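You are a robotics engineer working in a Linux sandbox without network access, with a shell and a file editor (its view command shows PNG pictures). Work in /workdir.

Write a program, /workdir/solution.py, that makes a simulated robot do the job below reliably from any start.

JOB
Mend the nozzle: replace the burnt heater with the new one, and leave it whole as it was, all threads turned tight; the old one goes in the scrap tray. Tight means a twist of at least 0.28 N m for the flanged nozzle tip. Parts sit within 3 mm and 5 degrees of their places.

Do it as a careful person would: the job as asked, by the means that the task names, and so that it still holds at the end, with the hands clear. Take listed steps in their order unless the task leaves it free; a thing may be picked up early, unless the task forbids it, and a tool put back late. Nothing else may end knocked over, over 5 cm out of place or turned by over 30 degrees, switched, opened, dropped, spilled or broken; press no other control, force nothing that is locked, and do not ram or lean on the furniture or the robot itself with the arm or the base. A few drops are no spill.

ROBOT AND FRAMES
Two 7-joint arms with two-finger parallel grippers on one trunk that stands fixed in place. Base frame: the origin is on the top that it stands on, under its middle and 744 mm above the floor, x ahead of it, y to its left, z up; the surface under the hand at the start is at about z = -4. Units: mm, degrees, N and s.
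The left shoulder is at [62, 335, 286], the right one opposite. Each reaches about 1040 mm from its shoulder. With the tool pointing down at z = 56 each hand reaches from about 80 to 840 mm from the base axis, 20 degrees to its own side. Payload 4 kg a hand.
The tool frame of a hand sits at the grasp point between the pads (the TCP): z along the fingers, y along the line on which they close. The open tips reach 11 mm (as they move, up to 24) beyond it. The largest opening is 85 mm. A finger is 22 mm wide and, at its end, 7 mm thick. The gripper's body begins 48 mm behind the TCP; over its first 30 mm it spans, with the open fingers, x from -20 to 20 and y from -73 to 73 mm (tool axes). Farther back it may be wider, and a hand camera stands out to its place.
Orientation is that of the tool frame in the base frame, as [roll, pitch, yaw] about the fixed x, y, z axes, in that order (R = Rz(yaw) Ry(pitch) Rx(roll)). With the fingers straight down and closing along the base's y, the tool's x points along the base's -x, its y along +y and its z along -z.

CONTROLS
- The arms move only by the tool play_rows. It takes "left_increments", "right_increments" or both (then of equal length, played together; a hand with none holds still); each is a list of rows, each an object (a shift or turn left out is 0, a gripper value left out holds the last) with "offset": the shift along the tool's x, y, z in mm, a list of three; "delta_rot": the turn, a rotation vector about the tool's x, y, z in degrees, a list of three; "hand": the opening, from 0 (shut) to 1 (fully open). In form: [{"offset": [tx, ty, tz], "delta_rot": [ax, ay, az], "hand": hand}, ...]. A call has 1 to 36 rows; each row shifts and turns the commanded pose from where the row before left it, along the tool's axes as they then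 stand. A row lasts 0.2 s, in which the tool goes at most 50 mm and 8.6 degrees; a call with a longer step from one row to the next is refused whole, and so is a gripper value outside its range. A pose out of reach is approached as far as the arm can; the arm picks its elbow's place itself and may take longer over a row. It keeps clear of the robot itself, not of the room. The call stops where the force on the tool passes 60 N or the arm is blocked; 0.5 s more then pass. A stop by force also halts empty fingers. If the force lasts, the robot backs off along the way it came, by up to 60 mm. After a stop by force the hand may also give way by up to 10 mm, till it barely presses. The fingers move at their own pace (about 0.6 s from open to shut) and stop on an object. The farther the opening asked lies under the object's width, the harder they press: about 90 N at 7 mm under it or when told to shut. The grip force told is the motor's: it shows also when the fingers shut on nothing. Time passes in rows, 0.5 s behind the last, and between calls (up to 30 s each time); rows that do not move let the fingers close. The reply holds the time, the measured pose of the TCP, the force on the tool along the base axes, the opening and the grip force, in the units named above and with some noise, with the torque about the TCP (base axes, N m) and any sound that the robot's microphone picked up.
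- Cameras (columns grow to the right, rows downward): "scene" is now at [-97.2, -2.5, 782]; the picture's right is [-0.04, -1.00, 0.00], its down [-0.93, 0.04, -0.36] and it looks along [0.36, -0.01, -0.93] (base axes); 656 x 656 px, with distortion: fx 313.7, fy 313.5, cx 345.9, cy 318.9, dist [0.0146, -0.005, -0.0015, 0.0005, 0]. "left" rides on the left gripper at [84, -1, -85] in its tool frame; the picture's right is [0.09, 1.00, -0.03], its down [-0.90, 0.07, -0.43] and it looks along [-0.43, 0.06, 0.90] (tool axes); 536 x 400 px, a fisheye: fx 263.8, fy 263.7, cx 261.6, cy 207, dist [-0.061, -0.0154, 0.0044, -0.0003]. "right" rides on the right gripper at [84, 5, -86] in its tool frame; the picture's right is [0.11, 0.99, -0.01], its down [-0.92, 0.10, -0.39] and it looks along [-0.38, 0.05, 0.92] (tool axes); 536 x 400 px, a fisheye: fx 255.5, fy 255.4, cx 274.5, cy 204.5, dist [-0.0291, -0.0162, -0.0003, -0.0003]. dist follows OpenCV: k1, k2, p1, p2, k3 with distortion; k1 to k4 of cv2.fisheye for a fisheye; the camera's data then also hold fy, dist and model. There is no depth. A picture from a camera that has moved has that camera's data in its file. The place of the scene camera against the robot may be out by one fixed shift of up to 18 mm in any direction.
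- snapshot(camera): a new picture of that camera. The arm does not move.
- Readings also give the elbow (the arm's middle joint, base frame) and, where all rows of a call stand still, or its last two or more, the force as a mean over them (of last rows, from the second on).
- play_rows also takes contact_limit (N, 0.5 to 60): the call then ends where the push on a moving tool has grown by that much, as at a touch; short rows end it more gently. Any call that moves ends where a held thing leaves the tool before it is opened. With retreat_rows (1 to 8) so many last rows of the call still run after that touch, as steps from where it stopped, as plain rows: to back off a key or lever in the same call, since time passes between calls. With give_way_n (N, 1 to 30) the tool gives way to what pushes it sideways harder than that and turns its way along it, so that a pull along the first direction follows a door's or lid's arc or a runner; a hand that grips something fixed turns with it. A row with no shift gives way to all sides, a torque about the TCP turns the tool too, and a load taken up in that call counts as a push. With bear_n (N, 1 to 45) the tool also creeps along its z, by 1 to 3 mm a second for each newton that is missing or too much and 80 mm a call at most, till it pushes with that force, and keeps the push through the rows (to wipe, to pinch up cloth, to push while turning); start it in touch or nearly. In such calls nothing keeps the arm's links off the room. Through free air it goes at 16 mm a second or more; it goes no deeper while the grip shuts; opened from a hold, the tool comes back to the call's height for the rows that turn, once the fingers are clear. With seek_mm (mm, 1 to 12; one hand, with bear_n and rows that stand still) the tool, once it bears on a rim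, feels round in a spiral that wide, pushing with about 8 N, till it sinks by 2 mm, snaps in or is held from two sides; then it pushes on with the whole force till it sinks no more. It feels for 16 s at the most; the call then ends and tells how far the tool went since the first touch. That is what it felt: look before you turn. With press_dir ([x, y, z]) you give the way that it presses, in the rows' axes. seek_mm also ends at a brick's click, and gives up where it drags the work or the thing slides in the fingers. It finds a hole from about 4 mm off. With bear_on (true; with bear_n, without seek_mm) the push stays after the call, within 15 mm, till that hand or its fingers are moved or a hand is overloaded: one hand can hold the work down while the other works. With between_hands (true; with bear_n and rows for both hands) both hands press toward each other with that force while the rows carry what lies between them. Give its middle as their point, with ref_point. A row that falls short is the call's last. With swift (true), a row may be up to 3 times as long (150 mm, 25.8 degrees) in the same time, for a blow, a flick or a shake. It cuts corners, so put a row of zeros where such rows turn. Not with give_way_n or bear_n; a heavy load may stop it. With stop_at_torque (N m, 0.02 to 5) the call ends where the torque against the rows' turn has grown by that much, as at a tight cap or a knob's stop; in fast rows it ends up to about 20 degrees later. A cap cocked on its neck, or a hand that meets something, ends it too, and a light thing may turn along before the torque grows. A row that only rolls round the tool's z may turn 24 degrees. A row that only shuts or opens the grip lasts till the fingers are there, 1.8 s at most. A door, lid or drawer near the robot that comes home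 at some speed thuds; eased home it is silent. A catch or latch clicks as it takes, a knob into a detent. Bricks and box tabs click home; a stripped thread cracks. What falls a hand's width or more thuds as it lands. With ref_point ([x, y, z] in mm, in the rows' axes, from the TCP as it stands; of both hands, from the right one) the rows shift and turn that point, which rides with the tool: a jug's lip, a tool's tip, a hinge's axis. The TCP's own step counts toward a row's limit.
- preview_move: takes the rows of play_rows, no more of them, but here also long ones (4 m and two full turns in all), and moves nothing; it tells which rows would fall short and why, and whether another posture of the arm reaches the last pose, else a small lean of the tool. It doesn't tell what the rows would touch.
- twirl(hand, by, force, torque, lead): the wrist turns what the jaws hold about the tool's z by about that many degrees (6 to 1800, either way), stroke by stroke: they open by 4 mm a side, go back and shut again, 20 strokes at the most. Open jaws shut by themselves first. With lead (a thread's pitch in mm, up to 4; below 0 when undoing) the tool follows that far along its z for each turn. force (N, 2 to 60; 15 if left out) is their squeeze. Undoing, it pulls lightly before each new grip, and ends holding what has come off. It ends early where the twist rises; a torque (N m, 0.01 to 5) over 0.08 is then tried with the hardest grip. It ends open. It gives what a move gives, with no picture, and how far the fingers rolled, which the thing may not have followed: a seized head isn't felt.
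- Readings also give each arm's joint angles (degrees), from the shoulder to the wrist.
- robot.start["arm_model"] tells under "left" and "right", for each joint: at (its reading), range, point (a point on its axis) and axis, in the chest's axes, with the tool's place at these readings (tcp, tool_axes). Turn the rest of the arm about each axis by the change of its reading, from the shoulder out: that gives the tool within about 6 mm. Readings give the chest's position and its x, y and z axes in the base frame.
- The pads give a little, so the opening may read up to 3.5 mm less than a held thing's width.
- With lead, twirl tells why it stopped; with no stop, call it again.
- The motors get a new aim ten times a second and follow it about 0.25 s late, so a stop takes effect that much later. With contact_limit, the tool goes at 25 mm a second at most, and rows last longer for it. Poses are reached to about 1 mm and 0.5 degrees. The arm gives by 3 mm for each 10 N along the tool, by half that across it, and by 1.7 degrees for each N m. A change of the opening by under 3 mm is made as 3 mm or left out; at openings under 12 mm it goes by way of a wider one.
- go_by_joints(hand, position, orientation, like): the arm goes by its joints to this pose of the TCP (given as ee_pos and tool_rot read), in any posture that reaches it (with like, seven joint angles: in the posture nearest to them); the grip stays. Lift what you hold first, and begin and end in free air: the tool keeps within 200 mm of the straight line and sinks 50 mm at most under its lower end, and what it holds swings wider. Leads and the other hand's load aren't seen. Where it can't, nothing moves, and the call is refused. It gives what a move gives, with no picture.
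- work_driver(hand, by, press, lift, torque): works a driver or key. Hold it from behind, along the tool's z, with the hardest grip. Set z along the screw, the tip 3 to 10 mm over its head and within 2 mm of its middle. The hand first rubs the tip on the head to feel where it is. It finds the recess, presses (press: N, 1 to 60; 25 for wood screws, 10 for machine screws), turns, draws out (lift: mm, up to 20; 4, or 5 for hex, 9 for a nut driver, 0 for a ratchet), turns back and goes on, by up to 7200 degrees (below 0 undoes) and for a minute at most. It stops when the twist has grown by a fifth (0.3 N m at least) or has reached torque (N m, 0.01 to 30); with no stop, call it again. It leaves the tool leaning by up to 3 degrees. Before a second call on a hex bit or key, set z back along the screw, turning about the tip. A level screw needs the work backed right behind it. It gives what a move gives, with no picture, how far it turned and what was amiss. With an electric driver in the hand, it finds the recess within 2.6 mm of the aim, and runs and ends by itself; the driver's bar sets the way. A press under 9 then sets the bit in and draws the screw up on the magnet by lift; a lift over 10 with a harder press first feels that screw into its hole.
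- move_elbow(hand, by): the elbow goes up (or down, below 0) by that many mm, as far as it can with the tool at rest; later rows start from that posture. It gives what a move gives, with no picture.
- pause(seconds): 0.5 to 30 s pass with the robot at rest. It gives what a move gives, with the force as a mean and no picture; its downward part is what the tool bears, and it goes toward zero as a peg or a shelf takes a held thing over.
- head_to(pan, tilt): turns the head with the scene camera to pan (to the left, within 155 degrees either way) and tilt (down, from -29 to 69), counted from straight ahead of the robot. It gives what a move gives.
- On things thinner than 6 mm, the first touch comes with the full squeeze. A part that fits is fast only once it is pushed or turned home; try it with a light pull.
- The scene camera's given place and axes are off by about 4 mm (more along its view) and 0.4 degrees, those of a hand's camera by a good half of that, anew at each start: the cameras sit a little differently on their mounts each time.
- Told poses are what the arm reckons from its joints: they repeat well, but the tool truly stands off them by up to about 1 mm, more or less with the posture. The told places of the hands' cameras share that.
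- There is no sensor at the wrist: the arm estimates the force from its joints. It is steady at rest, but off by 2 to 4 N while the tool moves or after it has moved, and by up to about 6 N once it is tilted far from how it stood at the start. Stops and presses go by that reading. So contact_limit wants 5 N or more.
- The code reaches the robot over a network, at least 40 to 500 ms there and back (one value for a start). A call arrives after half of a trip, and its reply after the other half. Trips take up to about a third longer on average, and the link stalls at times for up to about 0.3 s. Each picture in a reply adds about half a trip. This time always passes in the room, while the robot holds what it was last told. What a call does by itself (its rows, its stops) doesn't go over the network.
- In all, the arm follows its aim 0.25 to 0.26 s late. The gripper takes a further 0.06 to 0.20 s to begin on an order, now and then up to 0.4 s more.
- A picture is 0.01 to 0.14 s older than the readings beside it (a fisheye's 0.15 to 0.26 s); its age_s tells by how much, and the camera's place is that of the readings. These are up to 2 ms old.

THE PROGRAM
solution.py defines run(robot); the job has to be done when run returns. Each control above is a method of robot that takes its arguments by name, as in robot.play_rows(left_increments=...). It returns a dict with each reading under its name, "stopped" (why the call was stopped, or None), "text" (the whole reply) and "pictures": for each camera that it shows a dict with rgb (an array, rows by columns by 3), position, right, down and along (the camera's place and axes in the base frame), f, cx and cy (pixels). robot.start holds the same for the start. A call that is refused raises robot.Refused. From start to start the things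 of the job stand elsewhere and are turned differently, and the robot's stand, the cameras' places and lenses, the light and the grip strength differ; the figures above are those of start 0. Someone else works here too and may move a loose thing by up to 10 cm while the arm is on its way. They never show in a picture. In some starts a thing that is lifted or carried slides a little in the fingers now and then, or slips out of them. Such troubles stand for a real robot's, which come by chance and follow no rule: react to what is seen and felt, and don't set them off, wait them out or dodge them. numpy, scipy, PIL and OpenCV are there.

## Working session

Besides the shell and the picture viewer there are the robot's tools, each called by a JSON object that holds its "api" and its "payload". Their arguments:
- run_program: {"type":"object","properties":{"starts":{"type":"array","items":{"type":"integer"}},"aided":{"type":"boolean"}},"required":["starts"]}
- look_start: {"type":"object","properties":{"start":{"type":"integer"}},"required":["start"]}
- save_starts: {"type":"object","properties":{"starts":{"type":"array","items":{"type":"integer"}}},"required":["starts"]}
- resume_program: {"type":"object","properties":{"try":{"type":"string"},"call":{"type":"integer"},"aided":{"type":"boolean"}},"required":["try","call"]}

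Start 0 reads:
t: 0.0
left_ee_pos: [456.5, 54.1, 403.1]
left_tool_rot: [-179.9, 0.1, -180.0]
left_ft_force: [-0.2, 0.0, 0.0]
left_ft_torque: [0.0, -0.03, 0.02]
left_gripper_width: 85.2
left_grip_force: 0.0
left_joint angles: [27.4, 24.7, -13.3, 57.9, 5.6, 97.8, 141.3]
left_elbow: [217.1, 254.9, 669.1]
right_ee_pos: [369.6, -274.5, 336.0]
right_tool_rot: [179.8, -0.1, 179.7]
right_ft_force: [-0.3, 0.2, 0.2]
right_ft_torque: [-0.03, -0.05, 0.01]
right_gripper_width: 85.2
right_grip_force: 0.1
right_joint angles: [117.2, -31.2, 72.2, 101.9, 29.4, 88.7, 131.2]
right_elbow: [166.1, -515.0, 649.0]
chest position: [-0.1, -0.1, 285.8]
chest axes: [[1.0, 0.0003, 0.0], [-0.0003, 1.0, 0.0], [0.0, 0.0, 1.0]]
head pan, tilt: [-2.2, 68.8]
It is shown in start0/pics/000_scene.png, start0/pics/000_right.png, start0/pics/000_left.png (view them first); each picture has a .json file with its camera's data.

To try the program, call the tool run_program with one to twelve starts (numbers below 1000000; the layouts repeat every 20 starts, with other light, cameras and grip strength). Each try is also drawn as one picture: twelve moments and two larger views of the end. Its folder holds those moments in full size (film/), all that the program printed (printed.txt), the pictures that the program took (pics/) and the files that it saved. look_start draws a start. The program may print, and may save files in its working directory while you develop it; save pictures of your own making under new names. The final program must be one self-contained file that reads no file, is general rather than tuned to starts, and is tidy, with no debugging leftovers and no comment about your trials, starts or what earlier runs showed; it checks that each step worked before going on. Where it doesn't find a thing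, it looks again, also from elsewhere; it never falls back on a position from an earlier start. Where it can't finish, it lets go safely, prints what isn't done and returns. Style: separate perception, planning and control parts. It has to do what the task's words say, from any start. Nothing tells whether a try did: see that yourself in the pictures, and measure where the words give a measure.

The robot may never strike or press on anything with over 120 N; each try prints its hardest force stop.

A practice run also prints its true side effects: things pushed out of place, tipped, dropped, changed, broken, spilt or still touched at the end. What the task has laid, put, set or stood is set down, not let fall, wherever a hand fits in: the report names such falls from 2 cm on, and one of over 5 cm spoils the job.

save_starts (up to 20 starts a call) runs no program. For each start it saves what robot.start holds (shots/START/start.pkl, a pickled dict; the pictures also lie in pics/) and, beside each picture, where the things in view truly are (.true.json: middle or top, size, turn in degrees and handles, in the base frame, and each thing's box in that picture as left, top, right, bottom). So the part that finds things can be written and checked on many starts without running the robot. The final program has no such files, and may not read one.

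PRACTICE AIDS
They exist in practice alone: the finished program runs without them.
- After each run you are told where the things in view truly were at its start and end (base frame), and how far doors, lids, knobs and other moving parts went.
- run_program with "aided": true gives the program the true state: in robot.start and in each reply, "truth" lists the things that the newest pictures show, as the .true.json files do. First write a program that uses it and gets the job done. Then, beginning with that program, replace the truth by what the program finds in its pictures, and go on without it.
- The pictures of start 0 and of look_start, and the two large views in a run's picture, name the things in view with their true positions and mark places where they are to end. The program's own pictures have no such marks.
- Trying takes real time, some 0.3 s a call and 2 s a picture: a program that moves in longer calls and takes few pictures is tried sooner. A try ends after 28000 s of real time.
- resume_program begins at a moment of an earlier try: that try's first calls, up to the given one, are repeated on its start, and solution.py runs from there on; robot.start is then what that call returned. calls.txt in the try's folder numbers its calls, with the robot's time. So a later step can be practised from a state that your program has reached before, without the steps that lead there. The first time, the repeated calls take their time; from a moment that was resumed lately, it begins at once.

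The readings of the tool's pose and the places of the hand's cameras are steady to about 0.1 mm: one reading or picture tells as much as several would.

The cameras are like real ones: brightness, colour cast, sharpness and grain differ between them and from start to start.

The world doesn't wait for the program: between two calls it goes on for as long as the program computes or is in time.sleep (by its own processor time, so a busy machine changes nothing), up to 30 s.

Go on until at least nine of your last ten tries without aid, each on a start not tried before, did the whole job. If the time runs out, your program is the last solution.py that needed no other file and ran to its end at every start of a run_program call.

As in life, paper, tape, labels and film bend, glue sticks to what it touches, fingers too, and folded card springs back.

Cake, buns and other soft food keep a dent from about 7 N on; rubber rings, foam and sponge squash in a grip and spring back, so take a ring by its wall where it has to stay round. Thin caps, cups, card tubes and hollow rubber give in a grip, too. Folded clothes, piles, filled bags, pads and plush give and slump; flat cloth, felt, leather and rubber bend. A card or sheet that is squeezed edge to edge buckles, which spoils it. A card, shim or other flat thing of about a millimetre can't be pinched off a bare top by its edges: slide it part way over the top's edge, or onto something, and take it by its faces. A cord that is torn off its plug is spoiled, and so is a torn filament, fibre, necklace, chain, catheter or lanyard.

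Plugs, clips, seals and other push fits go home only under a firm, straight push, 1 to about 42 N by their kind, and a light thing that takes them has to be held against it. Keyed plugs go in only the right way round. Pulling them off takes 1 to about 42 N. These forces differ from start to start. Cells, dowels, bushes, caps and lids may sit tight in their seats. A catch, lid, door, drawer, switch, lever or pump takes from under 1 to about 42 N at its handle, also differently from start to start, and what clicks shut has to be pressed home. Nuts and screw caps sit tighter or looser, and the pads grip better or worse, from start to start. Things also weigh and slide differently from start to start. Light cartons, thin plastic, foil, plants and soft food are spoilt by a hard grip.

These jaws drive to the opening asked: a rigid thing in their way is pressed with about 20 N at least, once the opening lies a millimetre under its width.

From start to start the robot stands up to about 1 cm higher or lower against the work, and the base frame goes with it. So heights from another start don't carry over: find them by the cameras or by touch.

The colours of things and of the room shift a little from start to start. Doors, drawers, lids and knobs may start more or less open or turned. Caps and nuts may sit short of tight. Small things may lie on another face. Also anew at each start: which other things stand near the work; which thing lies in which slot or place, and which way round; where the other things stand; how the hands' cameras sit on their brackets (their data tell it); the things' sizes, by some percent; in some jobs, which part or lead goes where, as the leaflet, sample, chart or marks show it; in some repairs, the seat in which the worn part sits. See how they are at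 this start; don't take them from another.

```bash
cd /workdir; ls -laR . | head -50; for f in start0/pics/*.json; do echo $f; cat $f; echo; done
```

```text
.:
total 16
drwxr-xr-x  4 agent agent 4096 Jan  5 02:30 .
drwxr-xr-x 22 root  root  4096 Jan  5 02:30 ..
drwxr-xr-x  2 agent agent 4096 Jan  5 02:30 pics
drwxr-xr-x  3 agent agent 4096 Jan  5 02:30 start0

./pics:
total 8
drwxr-xr-x 2 agent agent 4096 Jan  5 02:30 .
drwxr-xr-x 4 agent agent 4096 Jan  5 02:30 ..

./start0:
total 12
drwxr-xr-x 3 agent agent 4096 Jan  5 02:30 .
drwxr-xr-x 4 agent agent 4096 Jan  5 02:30 ..
drwxr-xr-x 2 agent agent 4096 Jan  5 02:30 pics

./start0/pics:
total 1196
drwxr-xr-x 2 agent agent   4096 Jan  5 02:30 .
drwxr-xr-x 3 agent agent   4096 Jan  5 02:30 ..
-rw-r--r-- 1 agent agent    271 Jan  1  1970 000_left.json
-rw-r--r-- 1 agent agent 280466 Jan  1  1970 000_left.png
-rw-r--r-- 1 agent agent    274 Jan  1  1970 000_right.json
-rw-r--r-- 1 agent agent 327159 Jan  1  1970 000_right.png
-rw-r--r-- 1 agent agent    272 Jan  1  1970 000_scene.json
-rw-r--r-- 1 agent agent 591461 Jan  1  1970 000_scene.png
start0/pics/000_left.json
{"position": [371.2, 54.0, 487.7], "right": [-0.0863, 0.9959, 0.0265], "down": [0.8975, 0.0662, 0.4359], "along": [0.4325, 0.0615, -0.8996], "f": 263.8, "cx": 261.6, "cy": 207.0, "fy": 263.7, "dist": [-0.061, -0.0154, 0.0044, -0.0003], "model": "fisheye", "age_s": 0.231}
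start0/pics/000_right.json
{"position": [285.0, -269.6, 422.3], "right": [-0.1037, 0.9946, 0.0121], "down": [0.9178, 0.091, 0.3864], "along": [0.3832, 0.0511, -0.9222], "f": 255.5, "cx": 274.5, "cy": 204.5, "fy": 255.4, "dist": [-0.0291, -0.0162, -0.0003, -0.0003], "model": "fisheye", "age_s": 0.237}
start0/pics/000_scene.json
{"position": [-97.2, -2.5, 782.0], "right": [-0.0388, -0.9992, 0.0], "down": [-0.9313, 0.0361, -0.3624], "along": [0.3621, -0.0141, -0.932], "f": 313.7, "cx": 345.9, "cy": 318.9, "fy": 313.5, "dist": [0.0146, -0.005, -0.0015, 0.0005, 0], "model": "radial", "age_s": 0.101}
```

View /workdir/start0/pics/000_scene.png

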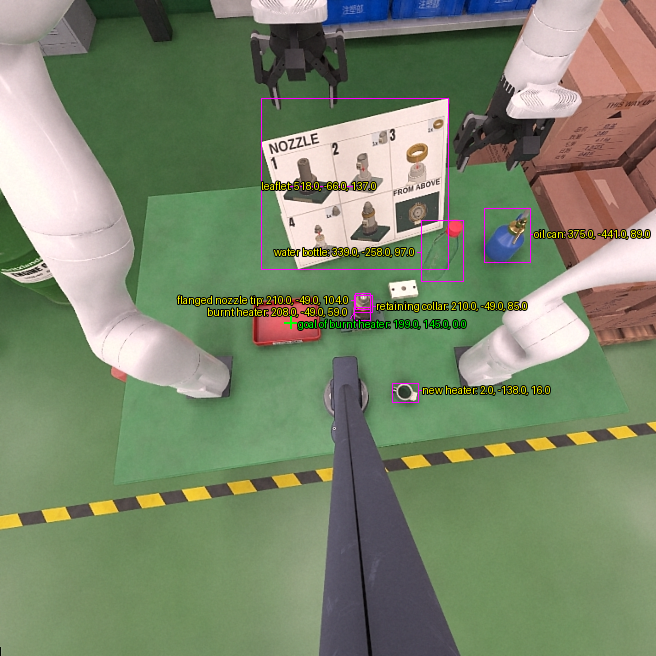

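View /workdir/start0/pics/000_right.png

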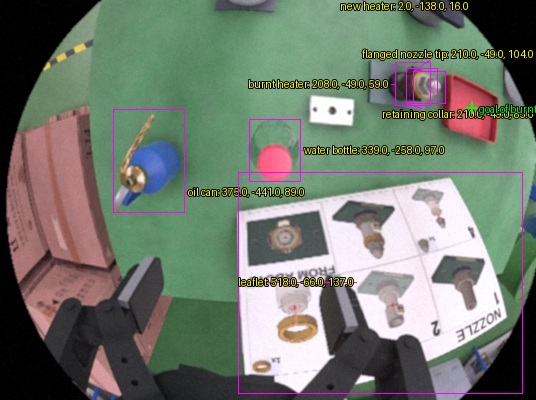

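View /workdir/start0/pics/000_left.png

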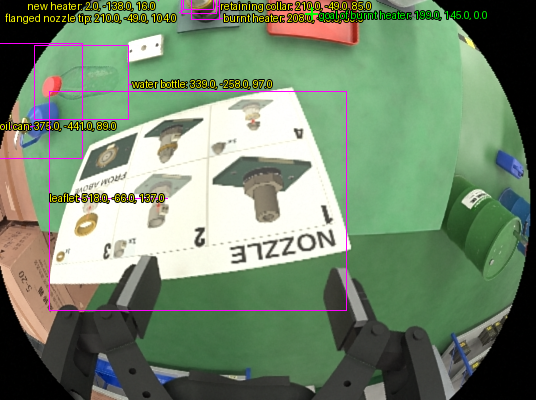

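{"api": "save_starts", "payload": {"starts": [0,1,2,3,4,5,6,7,8,9,10,11,12,13,14,15,16,17,18,19]}}

```text
shots/0: start.pkl, pics/000_scene.true.json, pics/000_right.true.json, pics/000_left.true.json
shots/1: start.pkl, pics/000_scene.true.json, pics/000_right.true.json, pics/000_left.true.json
shots/2: start.pkl, pics/000_scene.true.json, pics/000_right.true.json, pics/000_left.true.json
shots/3: start.pkl, pics/000_scene.true.json, pics/000_right.true.json, pics/000_left.true.json
shots/4: start.pkl, pics/000_scene.true.json, pics/000_right.true.json, pics/000_left.true.json
shots/5: start.pkl, pics/000_scene.true.json, pics/000_right.true.json, pics/000_left.true.json
shots/6: start.pkl, pics/000_scene.true.json, pics/000_right.true.json, pics/000_left.true.json
shots/7: start.pkl, pics/000_scene.true.json, pics/000_right.true.json, pics/000_left.true.json
shots/8: start.pkl, pics/000_scene.true.json, pics/000_right.true.json, pics/000_left.true.json
shots/9: start.pkl, pics/000_scene.true.json, pics/000_right.true.json, pics/000_left.true.json
shots/10: start.pkl, pics/000_scene.true.json, pics/000_right.true.json, pics/000_left.true.json
shots/11: start.pkl, pics/000_scene.true.json, pics/000_right.true.json, pics/000_left.true.json
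shots/12: start.pkl, pics/000_scene.true.json, pics/000_right.true.json, pics/000_left.true.json
shots/13: start.pkl, pics/000_scene.true.json, pics/000_right.true.json, pics/000_left.true.json
shots/14: start.pkl, pics/000_scene.true.json, pics/000_right.true.json, pics/000_left.true.json
shots/15: start.pkl, pics/000_scene.true.json, pics/000_right.true.json, pics/000_left.true.json
shots/16: start.pkl, pics/000_scene.true.json, pics/000_right.true.json, pics/000_left.true.json
shots/17: start.pkl, pics/000_scene.true.json, pics/000_right.true.json, pics/000_left.true.json
shots/18: start.pkl, pics/000_scene.true.json, pics/000_right.true.json, pics/000_left.true.json
shots/19: start.pkl, pics/000_scene.true.json, pics/000_right.true.json, pics/000_left.true.json
```

```bash
cd /workdir; nproc; free -g; python3 -c "
import sys, numpy, scipy, cv2, PIL; print(sys.version, numpy.__version__, scipy.__version__, cv2.__version__, PIL.__version__)"; pip list 2>/dev/null
```

```text
2
               total        used        free      shared  buff/cache   available
Mem:               3           0           3           0           0           3
Swap:              0           0           0
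3.13.15 (main, Aug  5 2026, 12:25:43) [GCC 15.3.0] 2.3.5 1.16.1 4.12.0 12.3.0
```

```bash
cd /workdir; ls shots/0 shots/0/pics; cat shots/0/pics/000_scene.true.json; echo; cat shots/0/pics/000_right.true.json; python3 -c "
import pickle
d=pickle.load(open('shots/0/start.pkl','rb'))
for k,v in d.items():
    if k=='pictures':
        for c,p in v.items(): print(c,{a:(b if a!='rgb' else b.shape) for a,b in p.items()})
    else: print(k,':',v)
"
```

```text
shots/0:
pics
start.pkl

shots/0/pics:
000_left.json
000_left.png
000_left.true.json
000_right.json
000_right.png
000_right.true.json
000_scene.json
000_scene.png
000_scene.true.json
{"time_s": 0.0, "things": [{"name": "new heater", "centre": [2.0, -138.0, 16.0], "size": [38.0, 56.0, 39.0], "yaw": -20.0, "tilt": 0, "foot_top_z": [-4.0, 36.0], "box": [392, 383, 418, 402]}, {"name": "retaining collar", "centre": [210.0, -49.0, 85.0], "size": [43.0, 43.0, 12.0], "yaw": -85.0, "tilt": 0, "foot_top_z": [79.0, 91.0], "box": [354, 295, 372, 312]}, {"name": "flanged nozzle tip", "centre": [210.0, -49.0, 104.0], "size": [37.0, 37.0, 46.0], "yaw": 79.0, "tilt": 0, "foot_top_z": [81.0, 127.0], "box": [355, 293, 370, 309]}, {"name": "burnt heater", "centre": [208.0, -49.0, 59.0], "size": [38.0, 56.0, 39.0], "yaw": -85.0, "tilt": 0, "foot_top_z": [40.0, 79.0], "box": [354, 307, 370, 320]}, {"name": "scrap tray", "top": [199.0, 145.0, 0.0], "size": [156.0, 102.0], "yaw": -87.0}, {"name": "leaflet", "centre": [518.0, -66.0, 137.0], "size": [445.0, 204.0, 281.0], "yaw": -74.0, "tilt": 0, "foot_top_z": [-4.0, 278.0], "box": [261, 98, 448, 269]}, {"name": "oil can", "centre": [469.0, 328.0, 89.0], "size": [186.0, 78.0, 186.0], "yaw": -36.0, "tilt": 0, "foot_top_z": [-4.0, 182.0], "handles": [[544.0, 275.0, 56.0]], "box": [173, 188, 247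, 243]}]}
{"time_s": 0.0, "things": [{"name": "new heater", "centre": [2.0, -138.0, 16.0], "size": [38.0, 56.0, 39.0], "yaw": -20.0, "tilt": 0, "foot_top_z": [-4.0, 36.0], "box": [340, -39, 386, -6]}, {"name": "retaining collar", "centre": [210.0, -49.0, 85.0], "size": [43.0, 43.0, 12.0], "yaw": -85.0, "tilt": 0, "foot_top_z": [79.0, 91.0], "box": [406, 68, 437, 103]}, {"name": "flanged nozzle tip", "centre": [210.0, -49.0, 104.0], "size": [37.0, 37.0, 46.0], "yaw": 79.0, "tilt": 0, "foot_top_z": [81.0, 127.0], "box": [413, 71, 445, 103]}, {"name": "burnt heater", "centre": [208.0, -49.0, 59.0], "size": [38.0, 56.0, 39.0], "yaw": -85.0, "tilt": 0, "foot_top_z": [40.0, 79.0], "box": [395, 62, 430, 105]}, {"name": "scrap tray", "top": [199.0, 145.0, 0.0], "size": [156.0, 102.0], "yaw": -87.0}, {"name": "leaflet", "centre": [518.0, -66.0, 137.0], "size": [445.0, 204.0, 281.0], "yaw": -74.0, "tilt": 0, "foot_top_z": [-4.0, 278.0], "box": [238, 172, 522, 393]}, {"name": "oil can", "centre": [469.0, 328.0, 89.0], "size": [186.0, 78.0, 186.0], "yaw": -36.0, "tilt": 0, "foot_top_z": [-4.0, 182.0], "handles": [[544.0, 275.0, 56.0]], "box": [471, 217, 543, 280]}]}stopped : None
text : t: 0.0
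left_ee_pos: [456.5, 54.1, 403.1]
left_tool_rot: [-179.9, 0.1, -180.0]
left_ft_force: [-0.2, 0.0, 0.0]
left_ft_torque: [0.0, -0.03, 0.02]
left_gripper_width: 85.2
left_grip_force: 0.0
left_joint angles: [27.4, 24.7, -13.3, 57.9, 5.6, 97.8, 141.3]
left_elbow: [217.1, 254.9, 669.1]
right_ee_pos: [369.6, -274.5, 336.0]
right_tool_rot: [179.8, -0.1, 179.7]
right_ft_force: [-0.3, 0.2, 0.2]
right_ft_torque: [-0.03, -0.05, 0.01]
right_gripper_width: 85.2
right_grip_force: 0.1
right_joint angles: [117.2, -31.2, 72.2, 101.9, 29.4, 88.7, 131.2]
right_elbow: [166.1, -515.0, 649.0]
chest position: [-0.1, -0.1, 285.8]
chest axes: [[1.0, 0.0003, 0.0], [-0.0003, 1.0, 0.0], [0.0, 0.0, 1.0]]
head pan, tilt: [-2.2, 68.8]
t : 0.0
left_ee_pos : [456.5, 54.1, 403.1]
left_tool_rot : [-179.9, 0.1, -180.0]
left_ft_force : [-0.2, 0.0, 0.0]
left_ft_torque : [0.0, -0.03, 0.02]
left_gripper_width : 85.2
left_grip_force : 0.0
left_joint angles : [27.4, 24.7, -13.3, 57.9, 5.6, 97.8, 141.3]
left_elbow : [217.1, 254.9, 669.1]
right_ee_pos : [369.6, -274.5, 336.0]
right_tool_rot : [179.8, -0.1, 179.7]
right_ft_force : [-0.3, 0.2, 0.2]
right_ft_torque : [-0.03, -0.05, 0.01]
right_gripper_width : 85.2
right_grip_force : 0.1
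right_joint angles : [117.2, -31.2, 72.2, 101.9, 29.4, 88.7, 131.2]
right_elbow : [166.1, -515.0, 649.0]
chest position : [-0.1, -0.1, 285.8]
chest axes : [[1.0, 0.0003, 0.0], [-0.0003, 1.0, 0.0], [0.0, 0.0, 1.0]]
head pan, tilt : [-2.2, 68.8]
scene {'position': array([-97.2,  -2.5, 782. ]), 'right': array([-0.0388, -0.9992,  0.    ]), 'down': array([-0.9313,  0.0361, -0.3624]), 'along': array([ 0.3621, -0.0141, -0.932 ]), 'f': 313.7, 'cx': 345.9, 'cy': 318.9, 'fy': 313.5, 'dist': array([ 0.0146, -0.005 , -0.0015,  0.0005,  0.    ]), 'model': 'radial', 'age_s': 0.101, 'rgb': (656, 656, 3)}
right {'position': array([ 285. , -269.6,  422.3]), 'right': array([-0.1037,  0.9946,  0.0121]), 'down': array([0.9178, 0.091 , 0.3864]), 'along': array([ 0.3832,  0.0511, -0.9222]), 'f': 255.5, 'cx': 274.5, 'cy': 204.5, 'fy': 255.4, 'dist': array([-0.0291, -0.0162, -0.0003, -0.0003]), 'model': 'fisheye', 'age_s': 0.237, 'rgb': (400, 536, 3)}
left {'position': array([371.2,  54. , 487.7]), 'right': array([-0.0863,  0.9959,  0.0265]), 'down': array([0.8975, 0.0662, 0.4359]), 'along': array([ 0.4325,  0.0615, -0.8996]), 'f': 263.8, 'cx': 261.6, 'cy': 207.0, 'fy': 263.7, 'dist': array([-0.061 , -0.0154,  0.0044, -0.0003]), 'model': 'fisheye', 'age_s': 0.231, 'rgb': (400, 536, 3)}
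arm_model : {'left': {'at': [27.42, 24.7, -13.33, 57.92, 5.59, 97.81, 141.25], 'range': [[-175.0, 175.0], [-126.0, 126.0], [-175.0, 175.0], [2.0, 145.0], [-175.0, 175.0], [-117.0, 117.0], [-175.0, 175.0]], 'point': [[60.0, 330.0, -128.3], [62.5, 334.8, 0.0], [143.4, 300.0, 191.2], [217.4, 254.6, 382.9], [374.3, 120.4, 412.3], [455.9, 54.5, 426.9], [456.1, 54.2, 259.5]], 'axis': [[0.0, 0.0, -1.0], [0.4605, 0.8877, 0.0], [0.3709, -0.1924, 0.9085], [0.634, 0.7673, -0.0963], [0.772, -0.6205, 0.1381], [0.6265, 0.7795, 0.0002], [0.0018, -0.0012, -1.0]], 'slides': [False, False, False, False, False, False, False], 'tcp': [456.4, 54.0, 117.4], 'tool_axes': [[-1.0, 0.0007, -0.0018], [0.0007, 1.0, -0.0012], [0.0018, -0.0012, -1.0]]}, 'right': {'at': [117.22, -31.21, 72.17, 101.87, 29.4, 88.74, 131.23], 'range': [[-175.0, 175.0], [-126.0, 126.0], [-175.0, 175.0], [2.0, 145.0], [-175.0, 175.0], [-117.0, 117.0], [-175.0, 175.0]], 'point': [[60.0, -330.0, -128.3], [64.8, -327.5, 0.0], [120.3, -421.6, 180.0], [166.1, -514.8, 363.0], [300.0, -355.0, 361.9], [370.1, -275.6, 359.7], [369.7, -275.0, 192.2]], 'axis': [[0.0, 0.0, 1.0], [-0.8893, -0.4574, 0.0], [-0.237, 0.4608, -0.8553], [-0.6447, 0.584, 0.4933], [-0.6625, -0.7488, 0.0207], [-0.7489, 0.6627, 0.0028], [0.0013, -0.0028, 1.0]], 'slides': [False, False, False, False, False, False, False], 'tcp': [369.6, -274.6, 50.2], 'tool_axes': [[-1.0, 0.0048, 0.0013], [0.0048, 1.0, 0.0028], [-0.0013, 0.0028, -1.0]]}}
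```

```bash
cd /workdir; mkdir -p v; python3 -c "
import cv2,numpy as np
for g in range(5):
    ims=[]
    for i in range(g*4,g*4+4):
        im=cv2.imread(f'shots/{i}/pics/000_scene.png')
        im=cv2.resize(im[60:520,60:620],None,fx=1.6,fy=1.6,interpolation=cv2.INTER_CUBIC)
        cv2.putText(im,str(i),(10,30),0,1,(0,255,255),2)
        ims.append(im)
    cv2.imwrite(f'v/m{g}.png',np.vstack([np.hstack(ims[:2]),np.hstack(ims[2:])]))
"
```

```text
(no output)
```

View /workdir/v/m0.png

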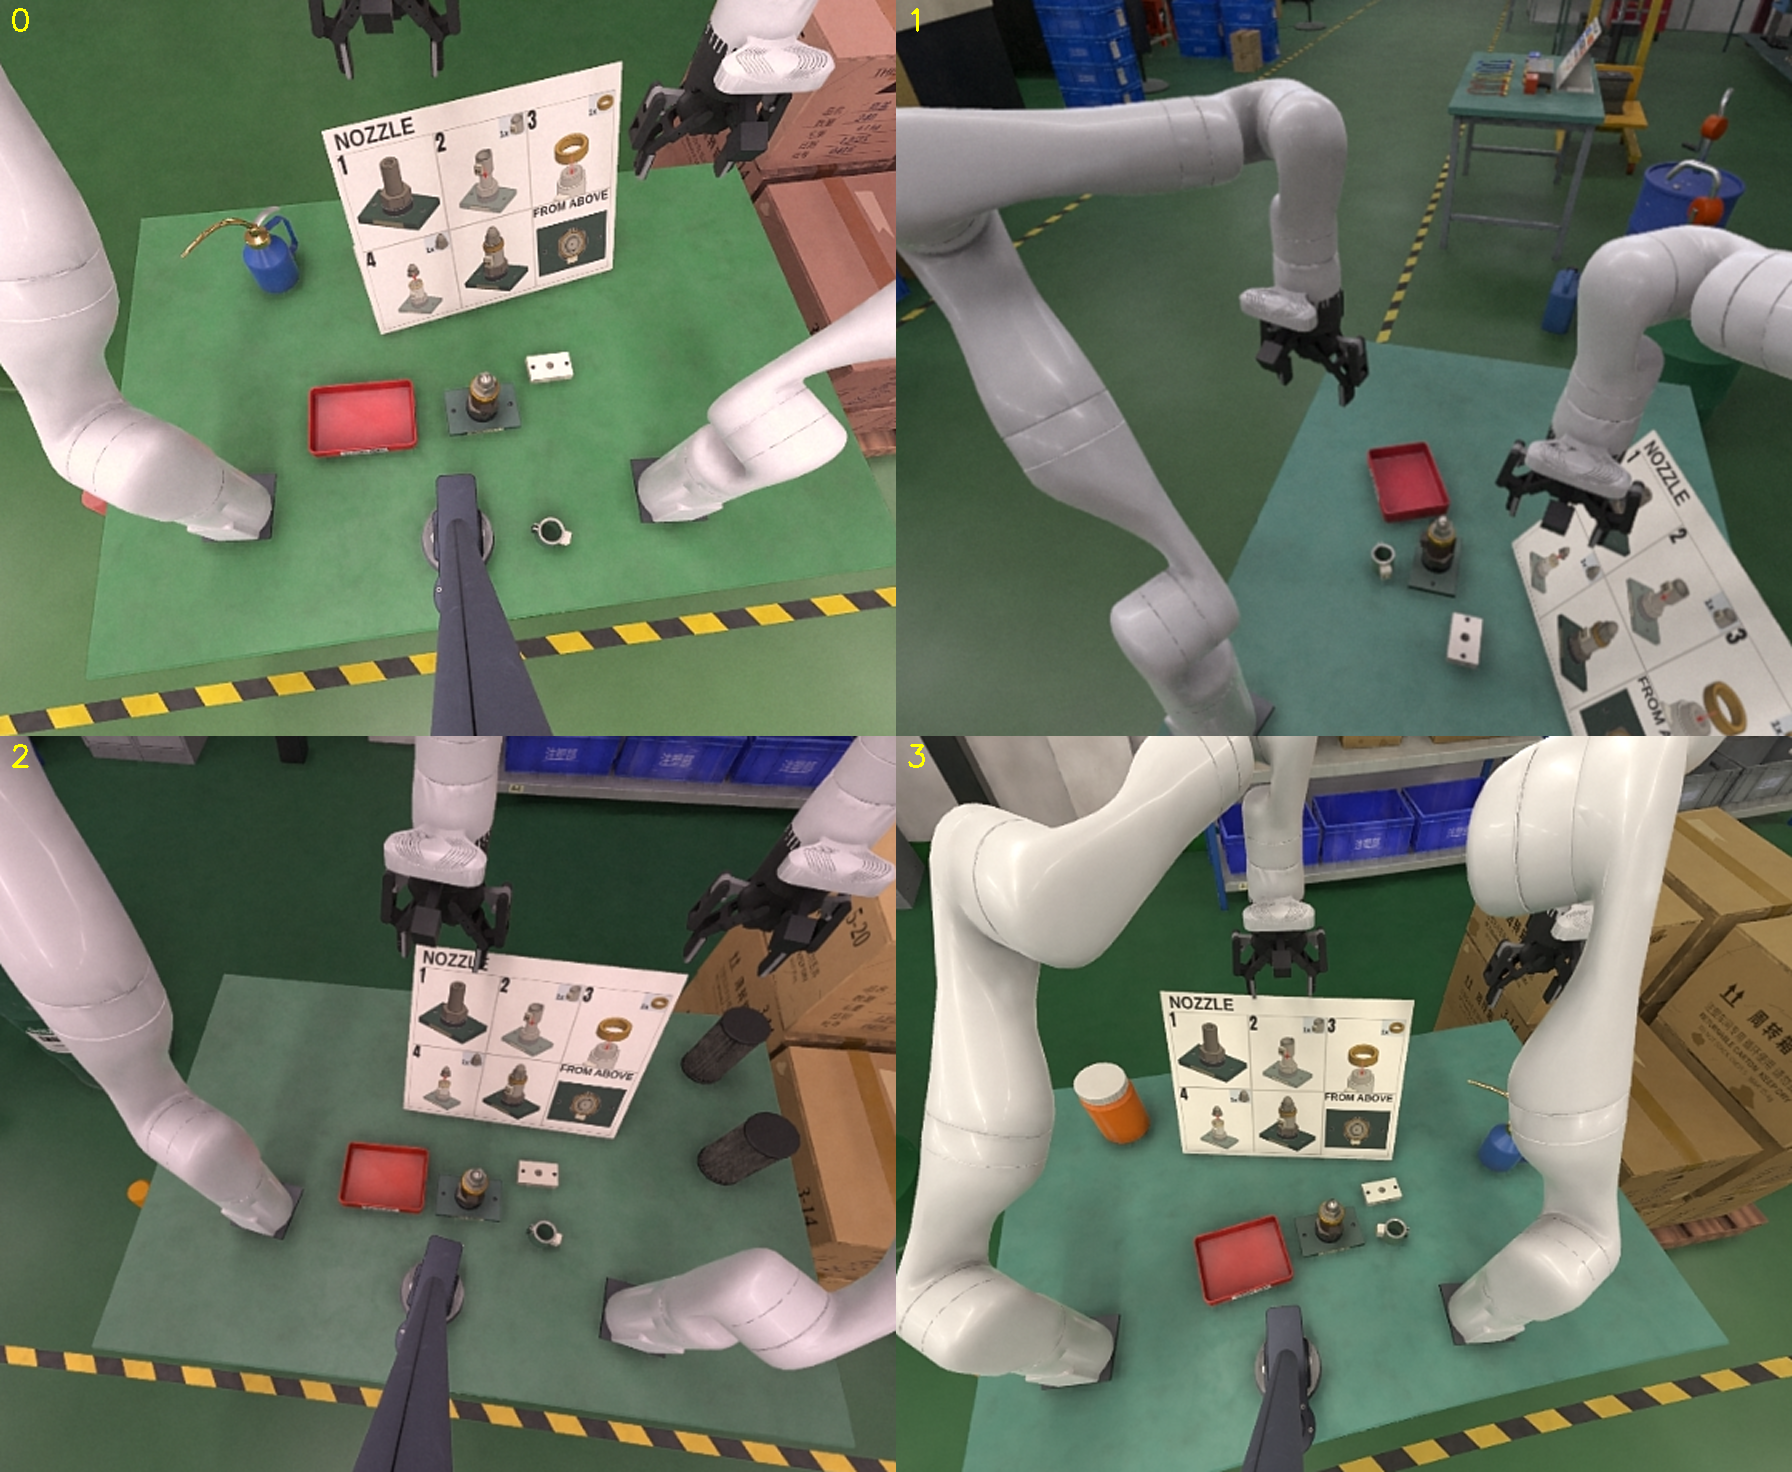

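View /workdir/v/m1.png

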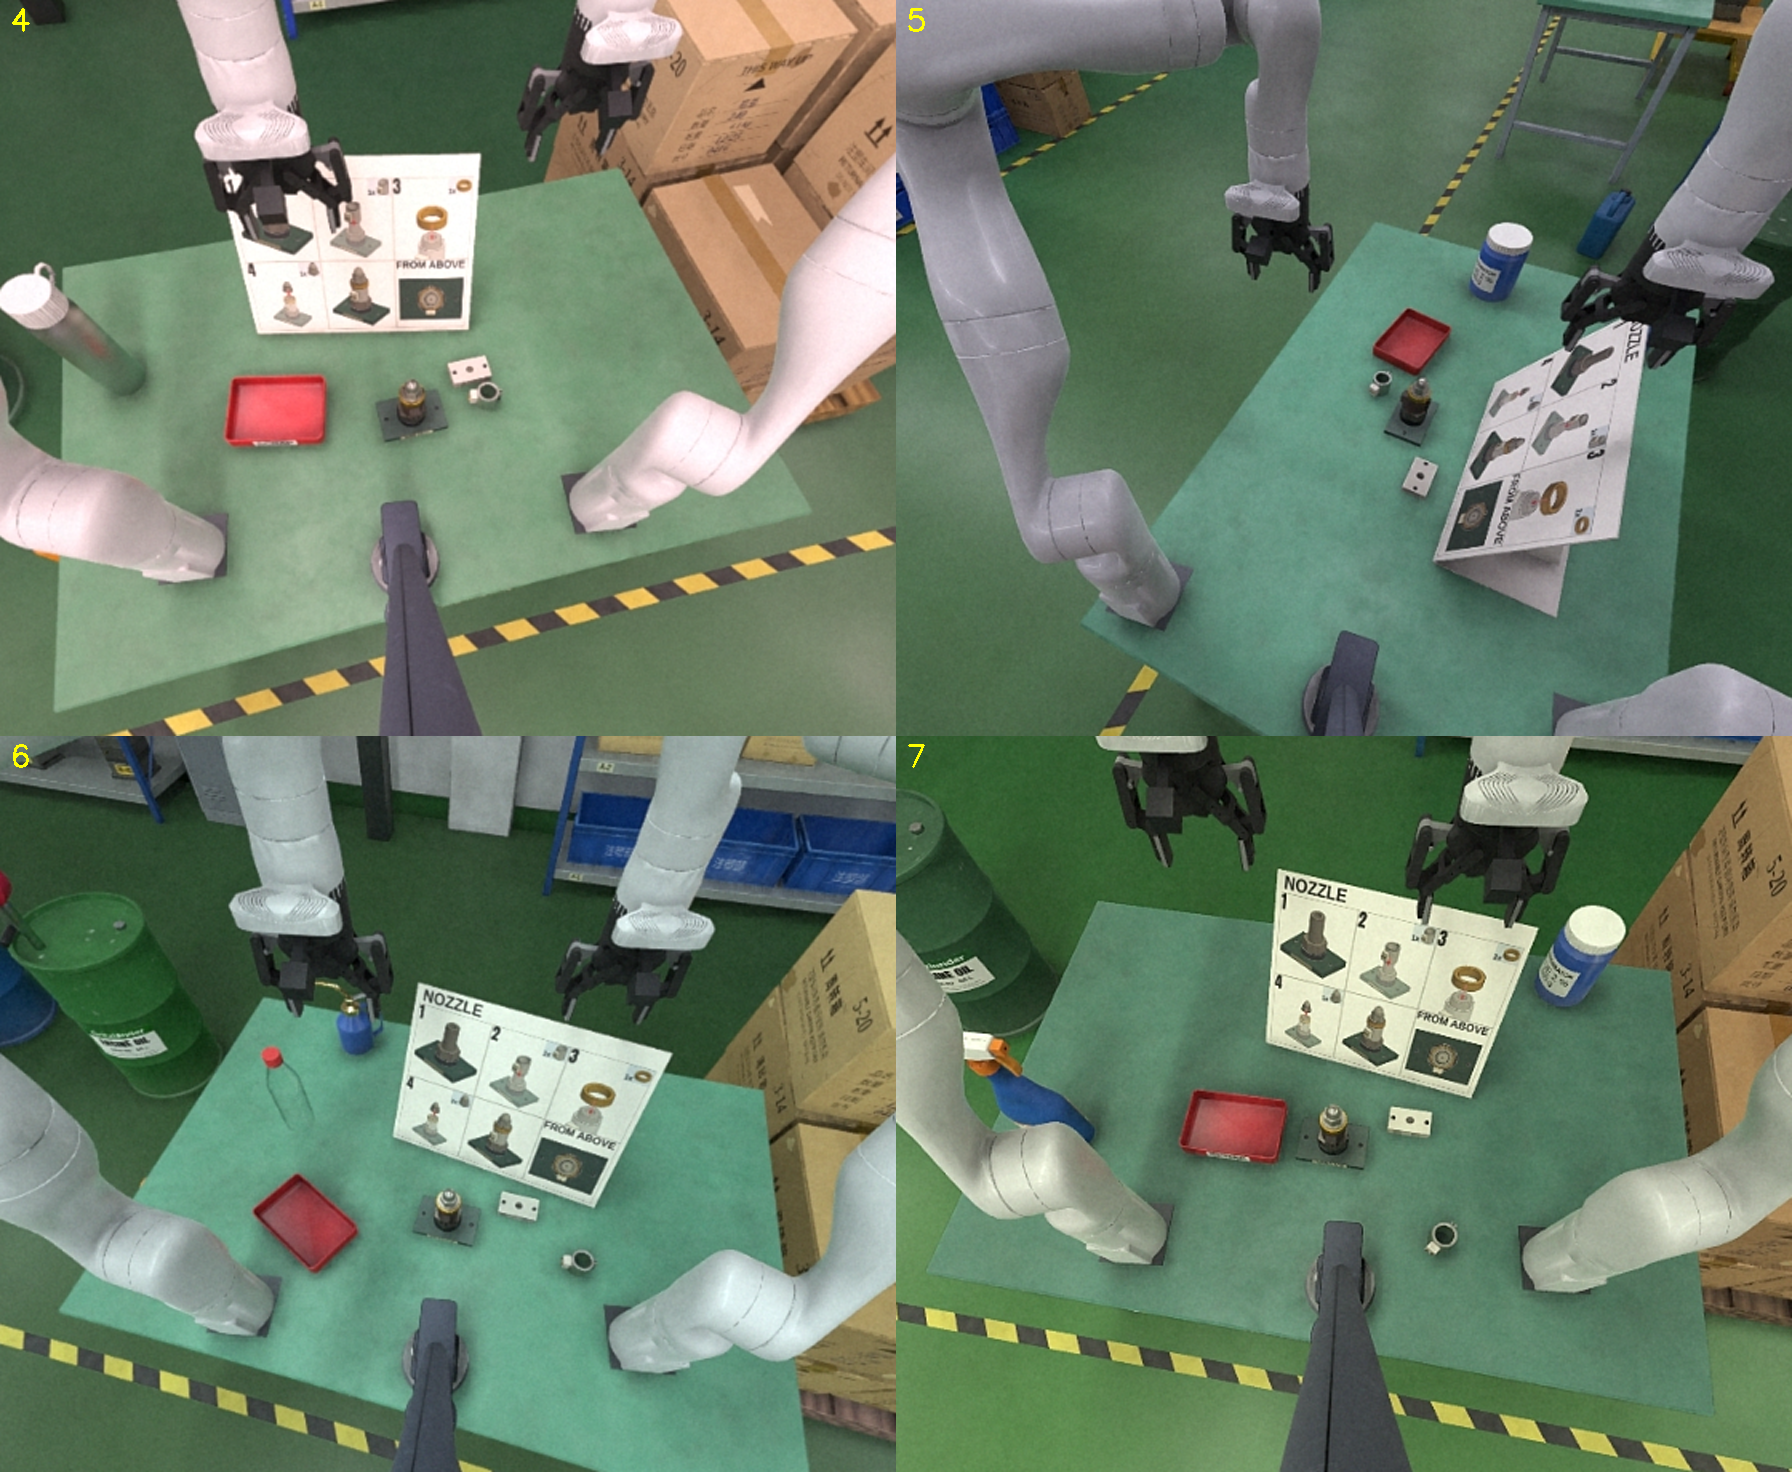

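```bash
cd /workdir; python3 -c "
import json,pickle
for i in range(20):
    d=pickle.load(open(f'shots/{i}/start.pkl','rb'))
    print('---',i,d['left_ee_pos'],d['right_ee_pos'],d['head pan, tilt'],d['scene']['position'])
    for t in json.load(open(f'shots/{i}/pics/000_scene.true.json'))['things']:
        print('  ',t['name'][:12],*[int(x) for x in t.get('centre',t.get('top'))],'|',*[int(x) for x in t['size']],'|',int(t['yaw']),t.get('tilt',''),*[int(x) for x in t.get('foot_top_z',[])])
"
```

```text
Traceback (most recent call last):
  File "<string>", line 5, in <module>
    print('---',i,d['left_ee_pos'],d['right_ee_pos'],d['head pan, tilt'],d['scene']['position'])
                                                                         ~^^^^^^^^^
KeyError: 'scene'
```

```bash
cd /workdir; python3 -c "
import json,pickle
for i in range(20):
    d=pickle.load(open(f'shots/{i}/start.pkl','rb'))
    print('---',i,d['left_ee_pos'],d['right_ee_pos'],d['head pan, tilt'],d['pictures']['scene']['position'])
    for t in json.load(open(f'shots/{i}/pics/000_scene.true.json'))['things']:
        print('  ',t['name'][:9],*[int(x) for x in t.get('centre',t.get('top'))],'|',*[int(x) for x in t['size']],'|',int(t['yaw']),*[int(x) for x in t.get('foot_top_z',[])])
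"
```

```text
--- 0 [456.5, 54.1, 403.1] [369.6, -274.5, 336.0] [-2.2, 68.8] [-97.2  -2.5 782. ]
   new heate 2 -138 16 | 38 56 39 | -20 -4 36
   retaining 210 -49 85 | 43 43 12 | -85 79 91
   flanged n 210 -49 104 | 37 37 46 | 79 81 127
   burnt hea 208 -49 59 | 38 56 39 | -85 40 79
   scrap tra 199 145 0 | 156 102 | -87
   leaflet 518 -66 137 | 445 204 281 | -74 -4 278
   oil can 469 328 89 | 186 78 186 | -36 -4 182
--- 1 [398.2, 370.3, 324.1] [374.5, 32.9, 270.9] [28.5, 45.4] [-77.   45.2 814.5]
   new heate 385 252 10 | 37 54 38 | -53 -9 29
   retaining 434 177 77 | 42 42 11 | -165 71 82
   flanged n 434 177 95 | 36 36 44 | 50 73 117
   burnt hea 433 179 52 | 37 54 38 | -165 33 71
   scrap tra 563 293 -4 | 148 108 | -141
   leaflet 406 -115 123 | 418 192 264 | -147 -9 255
   scrap tra 563 293 8 | 160 120 32 | -141 -9 24
--- 2 [361.5, 103.7, 355.9] [481.8, -249.6, 330.1] [16.5, 68.8] [-99.7  17.9 782. ]
   new heate 152 -161 14 | 39 56 40 | -5 -6 33
   retaining 186 -19 83 | 43 43 12 | -80 77 89
   flanged n 186 -19 101 | 38 38 46 | 82 79 124
   burnt hea 183 -20 57 | 39 56 40 | -80 37 77
   scrap tra 176 140 -2 | 142 110 | -79
   leaflet 452 -41 125 | 414 190 262 | -83 -6 255
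   clogged f 601 -411 59 | 84 82 130 | 100 -6 124
   dusty fil 387 -457 59 | 84 82 130 | -100 -6 124
   scrap tra 176 140 8 | 153 122 29 | -79 -6 23
--- 3 [542.3, -34.1, 312.6] [485.7, -418.9, 312.9] [-5.3, 59.2] [-82.9  -7.1 793.7]
   new heate 216 -213 14 | 40 58 41 | 168 -7 34
   retaining 233 -94 85 | 45 45 12 | -82 78 91
   flanged n 233 -94 103 | 38 38 47 | -82 80 127
   burnt hea 230 -94 58 | 40 58 41 | -82 38 79
   scrap tra 189 70 -3 | 147 115 | -78
   leaflet 513 -38 134 | 446 204 282 | -97 -7 275
   oil can 391 -447 86 | 186 78 186 | -120 -7 179
   masterbat 524 321 66 | 100 98 146 | 137 -7 139
--- 4 [365.7, 87.8, 341.8] [470.8, -272.1, 328.2] [-6.8, 68.8] [-97.5  -7.4 782. ]
   new heate 271 -176 17 | 38 55 39 | 174 -3 36
   retaining 255 -41 84 | 42 42 12 | -83 78 90
   flanged n 255 -41 103 | 37 37 45 | -129 81 125
   burnt hea 252 -41 59 | 38 55 39 | -83 40 78
   scrap tra 287 194 1 | 153 112 | -95
   leaflet 534 22 125 | 404 185 255 | -95 -3 252
   scrap tra 287 194 12 | 165 124 29 | -95 -3 27
   steel fla 401 466 118 | 72 98 241 | 78 -3 238
--- 5 [485.0, 245.5, 314.7] [417.4, -193.1, 367.3] [17.8, 54.9] [-80.7  25.5 799.8]
   new heate 582 79 18 | 37 53 37 | -117 -1 37
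   retaining 528 1 84 | 41 41 11 | 171 78 89
   flanged n 528 1 101 | 36 36 44 | 171 79 122
   burnt hea 528 3 59 | 37 53 37 | 171 41 78
   scrap tra 729 43 3 | 142 103 | 162
   leaflet 447 -214 135 | 428 196 270 | 172 -1 270
   scrap tra 729 43 14 | 154 115 29 | 162 -1 28
--- 6 [342.8, 153.3, 404.8] [418.5, -190.8, 358.8] [5.1, 61.4] [-86.    6.5 790.9]
   new heate 179 -239 18 | 37 55 38 | 178 -1 37
   retaining 246 -2 85 | 42 42 12 | -100 79 91
   flanged n 246 -2 103 | 36 36 45 | 7 81 125
   burnt hea 244 -2 60 | 37 55 38 | -100 41 79
   scrap tra 217 259 3 | 158 101 | -127
   leaflet 454 -108 133 | 425 195 268 | -108 -1 267
   water bot 452 326 99 | 62 62 202 | -109 -1 200
   scrap tra 217 259 15 | 171 112 32 | -127 -1 30
--- 7 [421.5, 183.8, 376.1] [358.5, -114.2, 369.6] [4.1, 68.8] [-97.2   4.6 782.1]
   new heate 81 -154 17 | 38 56 39 | -129 -3 37
   retaining 241 26 86 | 43 43 12 | -96 80 92
   flanged n 241 26 104 | 37 37 46 | -96 81 127
   burnt hea 238 26 60 | 38 56 39 | -96 41 80
   scrap tra 256 197 1 | 155 101 | -94
   leaflet 480 -47 121 | 392 180 248 | -104 -3 245
   scrap tra 256 197 12 | 167 112 30 | -94 -3 27
--- 8 [433.4, 155.2, 328.5] [414.3, -199.6, 382.0] [6.7, 68.8] [-97.5   7.2 782.1]
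   new heate 74 -182 16 | 38 56 39 | -29 -3 36
   retaining 234 -33 85 | 43 43 12 | -80 79 90
   flanged n 234 -33 104 | 37 37 45 | 164 81 126
   burnt hea 231 -33 59 | 38 56 39 | -80 40 79
   scrap tra 221 235 1 | 137 106 | -93
   leaflet 487 72 132 | 430 197 271 | -77 -3 268
   scrap tra 221 235 12 | 148 118 30 | -93 -3 27
--- 9 [453.5, 74.7, 385.5] [367.6, -277.0, 338.8] [-10.0, 57.6] [-81.6 -13.9 795.9]
   new heate 305 -355 11 | 40 59 41 | 1 -9 32
   retaining 247 -55 83 | 45 45 12 | -90 77 90
   flanged n 247 -55 103 | 39 39 48 | 145 79 127
   burnt hea 244 -55 57 | 40 59 41 | -90 36 77
   scrap tra 239 101 -6 | 137 108 | -86
   leaflet 509 -168 122 | 416 191 263 | -77 -9 254
   scrap tra 239 101 5 | 148 120 29 | -86 -9 20
--- 10 [455.4, 65.2, 404.9] [417.3, -348.7, 338.9] [-17.7, 60.1] [-87.5 -23.2 792.6]
   new heate 520 -6 18 | 39 57 40 | -76 -2 38
   retaining 452 -107 87 | 44 44 12 | -4 81 93
   flanged n 452 -107 105 | 38 38 46 | -4 82 128
   burnt hea 451 -110 61 | 39 57 40 | -4 41 81
   scrap tra 275 -213 1 | 140 104 | -12
   leaflet 469 224 124 | 400 183 253 | 8 -2 250
   scrap tra 275 -213 12 | 151 116 28 | -12 -2 26
--- 11 [473.6, 266.5, 292.4] [444.2, -118.4, 316.0] [-2.6, 64.7] [-90.8  -3.1 786.8]
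   new heate 510 252 13 | 36 53 37 | 124 -6 31
   retaining 382 51 78 | 41 41 11 | 100 72 83
   flanged n 382 51 95 | 35 35 43 | -125 73 117
   burnt hea 384 52 53 | 36 53 37 | 100 35 72
   scrap tra 483 -154 -1 | 148 105 | 118
   scrap tra 483 -154 10 | 160 117 32 | 118 -6 27
   leaflet 196 -50 121 | 401 184 253 | 102 -6 248
   dusty fil 461 -468 59 | 84 82 130 | -89 -6 124
--- 12 [345.0, 150.6, 389.1] [473.2, -268.3, 344.7] [-3.5, 63.2] [-88.6  -4.3 788.5]
   new heate 127 -79 20 | 40 59 41 | -108 0 41
   retaining 225 -42 93 | 45 45 12 | -90 87 99
   flanged n 225 -42 112 | 39 39 48 | -90 88 136
   burnt hea 222 -42 66 | 40 59 41 | -90 45 87
   scrap tra 214 171 4 | 145 110 | -93
   leaflet 514 -85 142 | 449 206 284 | -81 0 284
   mould cle 561 -476 135 | 111 58 270 | -104 0 270
   scrap tra 214 171 16 | 157 122 32 | -93 0 32
--- 13 [460.0, -26.6, 400.6] [384.4, -525.3, 341.9] [-1.0, 58.7] [-81.9  -1.4 794.4]
   new heate 81 -134 11 | 37 53 38 | 80 -8 29
   retaining 237 -138 76 | 41 41 11 | -90 71 82
   flanged n 237 -138 93 | 36 36 44 | -90 71 115
   burnt hea 235 -138 52 | 37 53 38 | -90 33 71
   scrap tra 199 49 -4 | 156 101 | -75
   mould cle 385 -539 127 | 111 58 270 | 140 -8 262
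   leaflet 485 -181 122 | 413 189 261 | -95 -8 253
--- 14 [369.9, 69.2, 387.3] [360.1, -286.1, 391.4] [-12.1, 68.8] [-98.5 -13.2 782. ]
   new heate 72 -223 9 | 37 54 38 | -23 -10 28
   retaining 224 -84 76 | 42 42 11 | -97 70 81
   flanged n 224 -84 95 | 36 36 44 | -67 73 117
   burnt hea 222 -84 51 | 37 54 38 | -97 32 70
   scrap tra 259 180 -6 | 153 109 | -87
   mould cle 354 -423 125 | 111 58 270 | 78 -10 260
   leaflet 532 -132 113 | 390 179 246 | -92 -10 236
   scrap tra 259 180 5 | 165 122 29 | -87 -10 19
--- 15 [539.3, 65.9, 326.7] [445.8, -311.3, 345.3] [-8.3, 68.8] [-97.8  -9.1 782.1]
   new heate 211 -289 16 | 42 61 43 | -47 -5 38
   retaining 247 -38 92 | 47 47 13 | -79 85 98
   flanged n 247 -38 113 | 41 41 50 | -131 88 138
   burnt hea 245 -39 64 | 42 61 43 | -79 42 85
   scrap tra 253 168 -1 | 148 109 | -87
   leaflet 467 72 128 | 423 194 267 | -80 -5 262
   scrap tra 253 168 9 | 160 121 28 | -87 -5 23
--- 16 [385.6, 251.1, 368.3] [450.6, -92.7, 317.6] [23.4, 65.2] [-97.1  27.2 786.1]
   new heate 137 -145 14 | 42 61 43 | -72 -7 36
   retaining 246 25 90 | 47 47 13 | -88 83 96
   flanged n 246 25 111 | 41 41 50 | -141 86 136
   burnt hea 243 25 62 | 42 61 43 | -88 40 83
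   scrap tra 277 184 -3 | 159 103 | -148
   leaflet 547 -59 126 | 422 194 267 | -105 -7 259
   dusty fil 288 -208 58 | 84 82 130 | 128 -7 123
   scrap tra 277 184 9 | 172 114 32 | -148 -7 25
   steel fla 356 -418 113 | 72 98 241 | 36 -7 234
--- 17 [350.4, 136.3, 391.8] [352.1, -132.8, 399.0] [-5.5, 62.6] [-87.8  -7.  789.3]
   new heate 350 -46 15 | 38 56 39 | 7 -4 35
   retaining 249 -38 84 | 43 43 12 | -95 78 89
   flanged n 249 -38 101 | 37 37 46 | -95 79 124
   burnt hea 247 -38 58 | 38 56 39 | -95 39 78
   scrap tra 174 115 0 | 138 110 | -80
   steel fla 346 -358 116 | 72 98 241 | 117 -4 236
   leaflet 560 -29 133 | 434 199 274 | -86 -4 270
   scrap tra 174 115 11 | 149 122 31 | -80 -4 26
--- 18 [456.9, 50.7, 380.8] [480.4, -424.5, 321.3] [3.4, 65.2] [-91.7   4.  786.1]
   new heate 355 -222 13 | 38 55 38 | -56 -6 32
   retaining 211 -66 80 | 42 42 12 | -91 74 86
   flanged n 211 -66 98 | 37 37 45 | -26 76 120
   burnt hea 208 -66 55 | 38 55 38 | -91 36 74
   scrap tra 218 140 -2 | 141 107 | -90
   leaflet 498 52 129 | 429 197 271 | -84 -6 264
   masterbat 252 -405 67 | 100 98 146 | 140 -6 140
--- 19 [403.1, 363.4, 377.3] [376.1, -18.4, 309.5] [26.4, 61.1] [-93.1  33.3 791.3]
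   new heate 361 282 17 | 40 59 41 | -81 -4 37
   retaining 400 154 89 | 46 46 12 | -166 83 95
   flanged n 400 154 108 | 39 39 48 | -166 84 132
   burnt hea 400 157 62 | 40 59 41 | -166 41 83
   scrap tra 583 272 0 | 146 115 | -176
   leaflet 580 -100 130 | 424 194 268 | -173 -4 264
   scrap tra 583 272 10 | 158 128 28 | -176 -4 24
```

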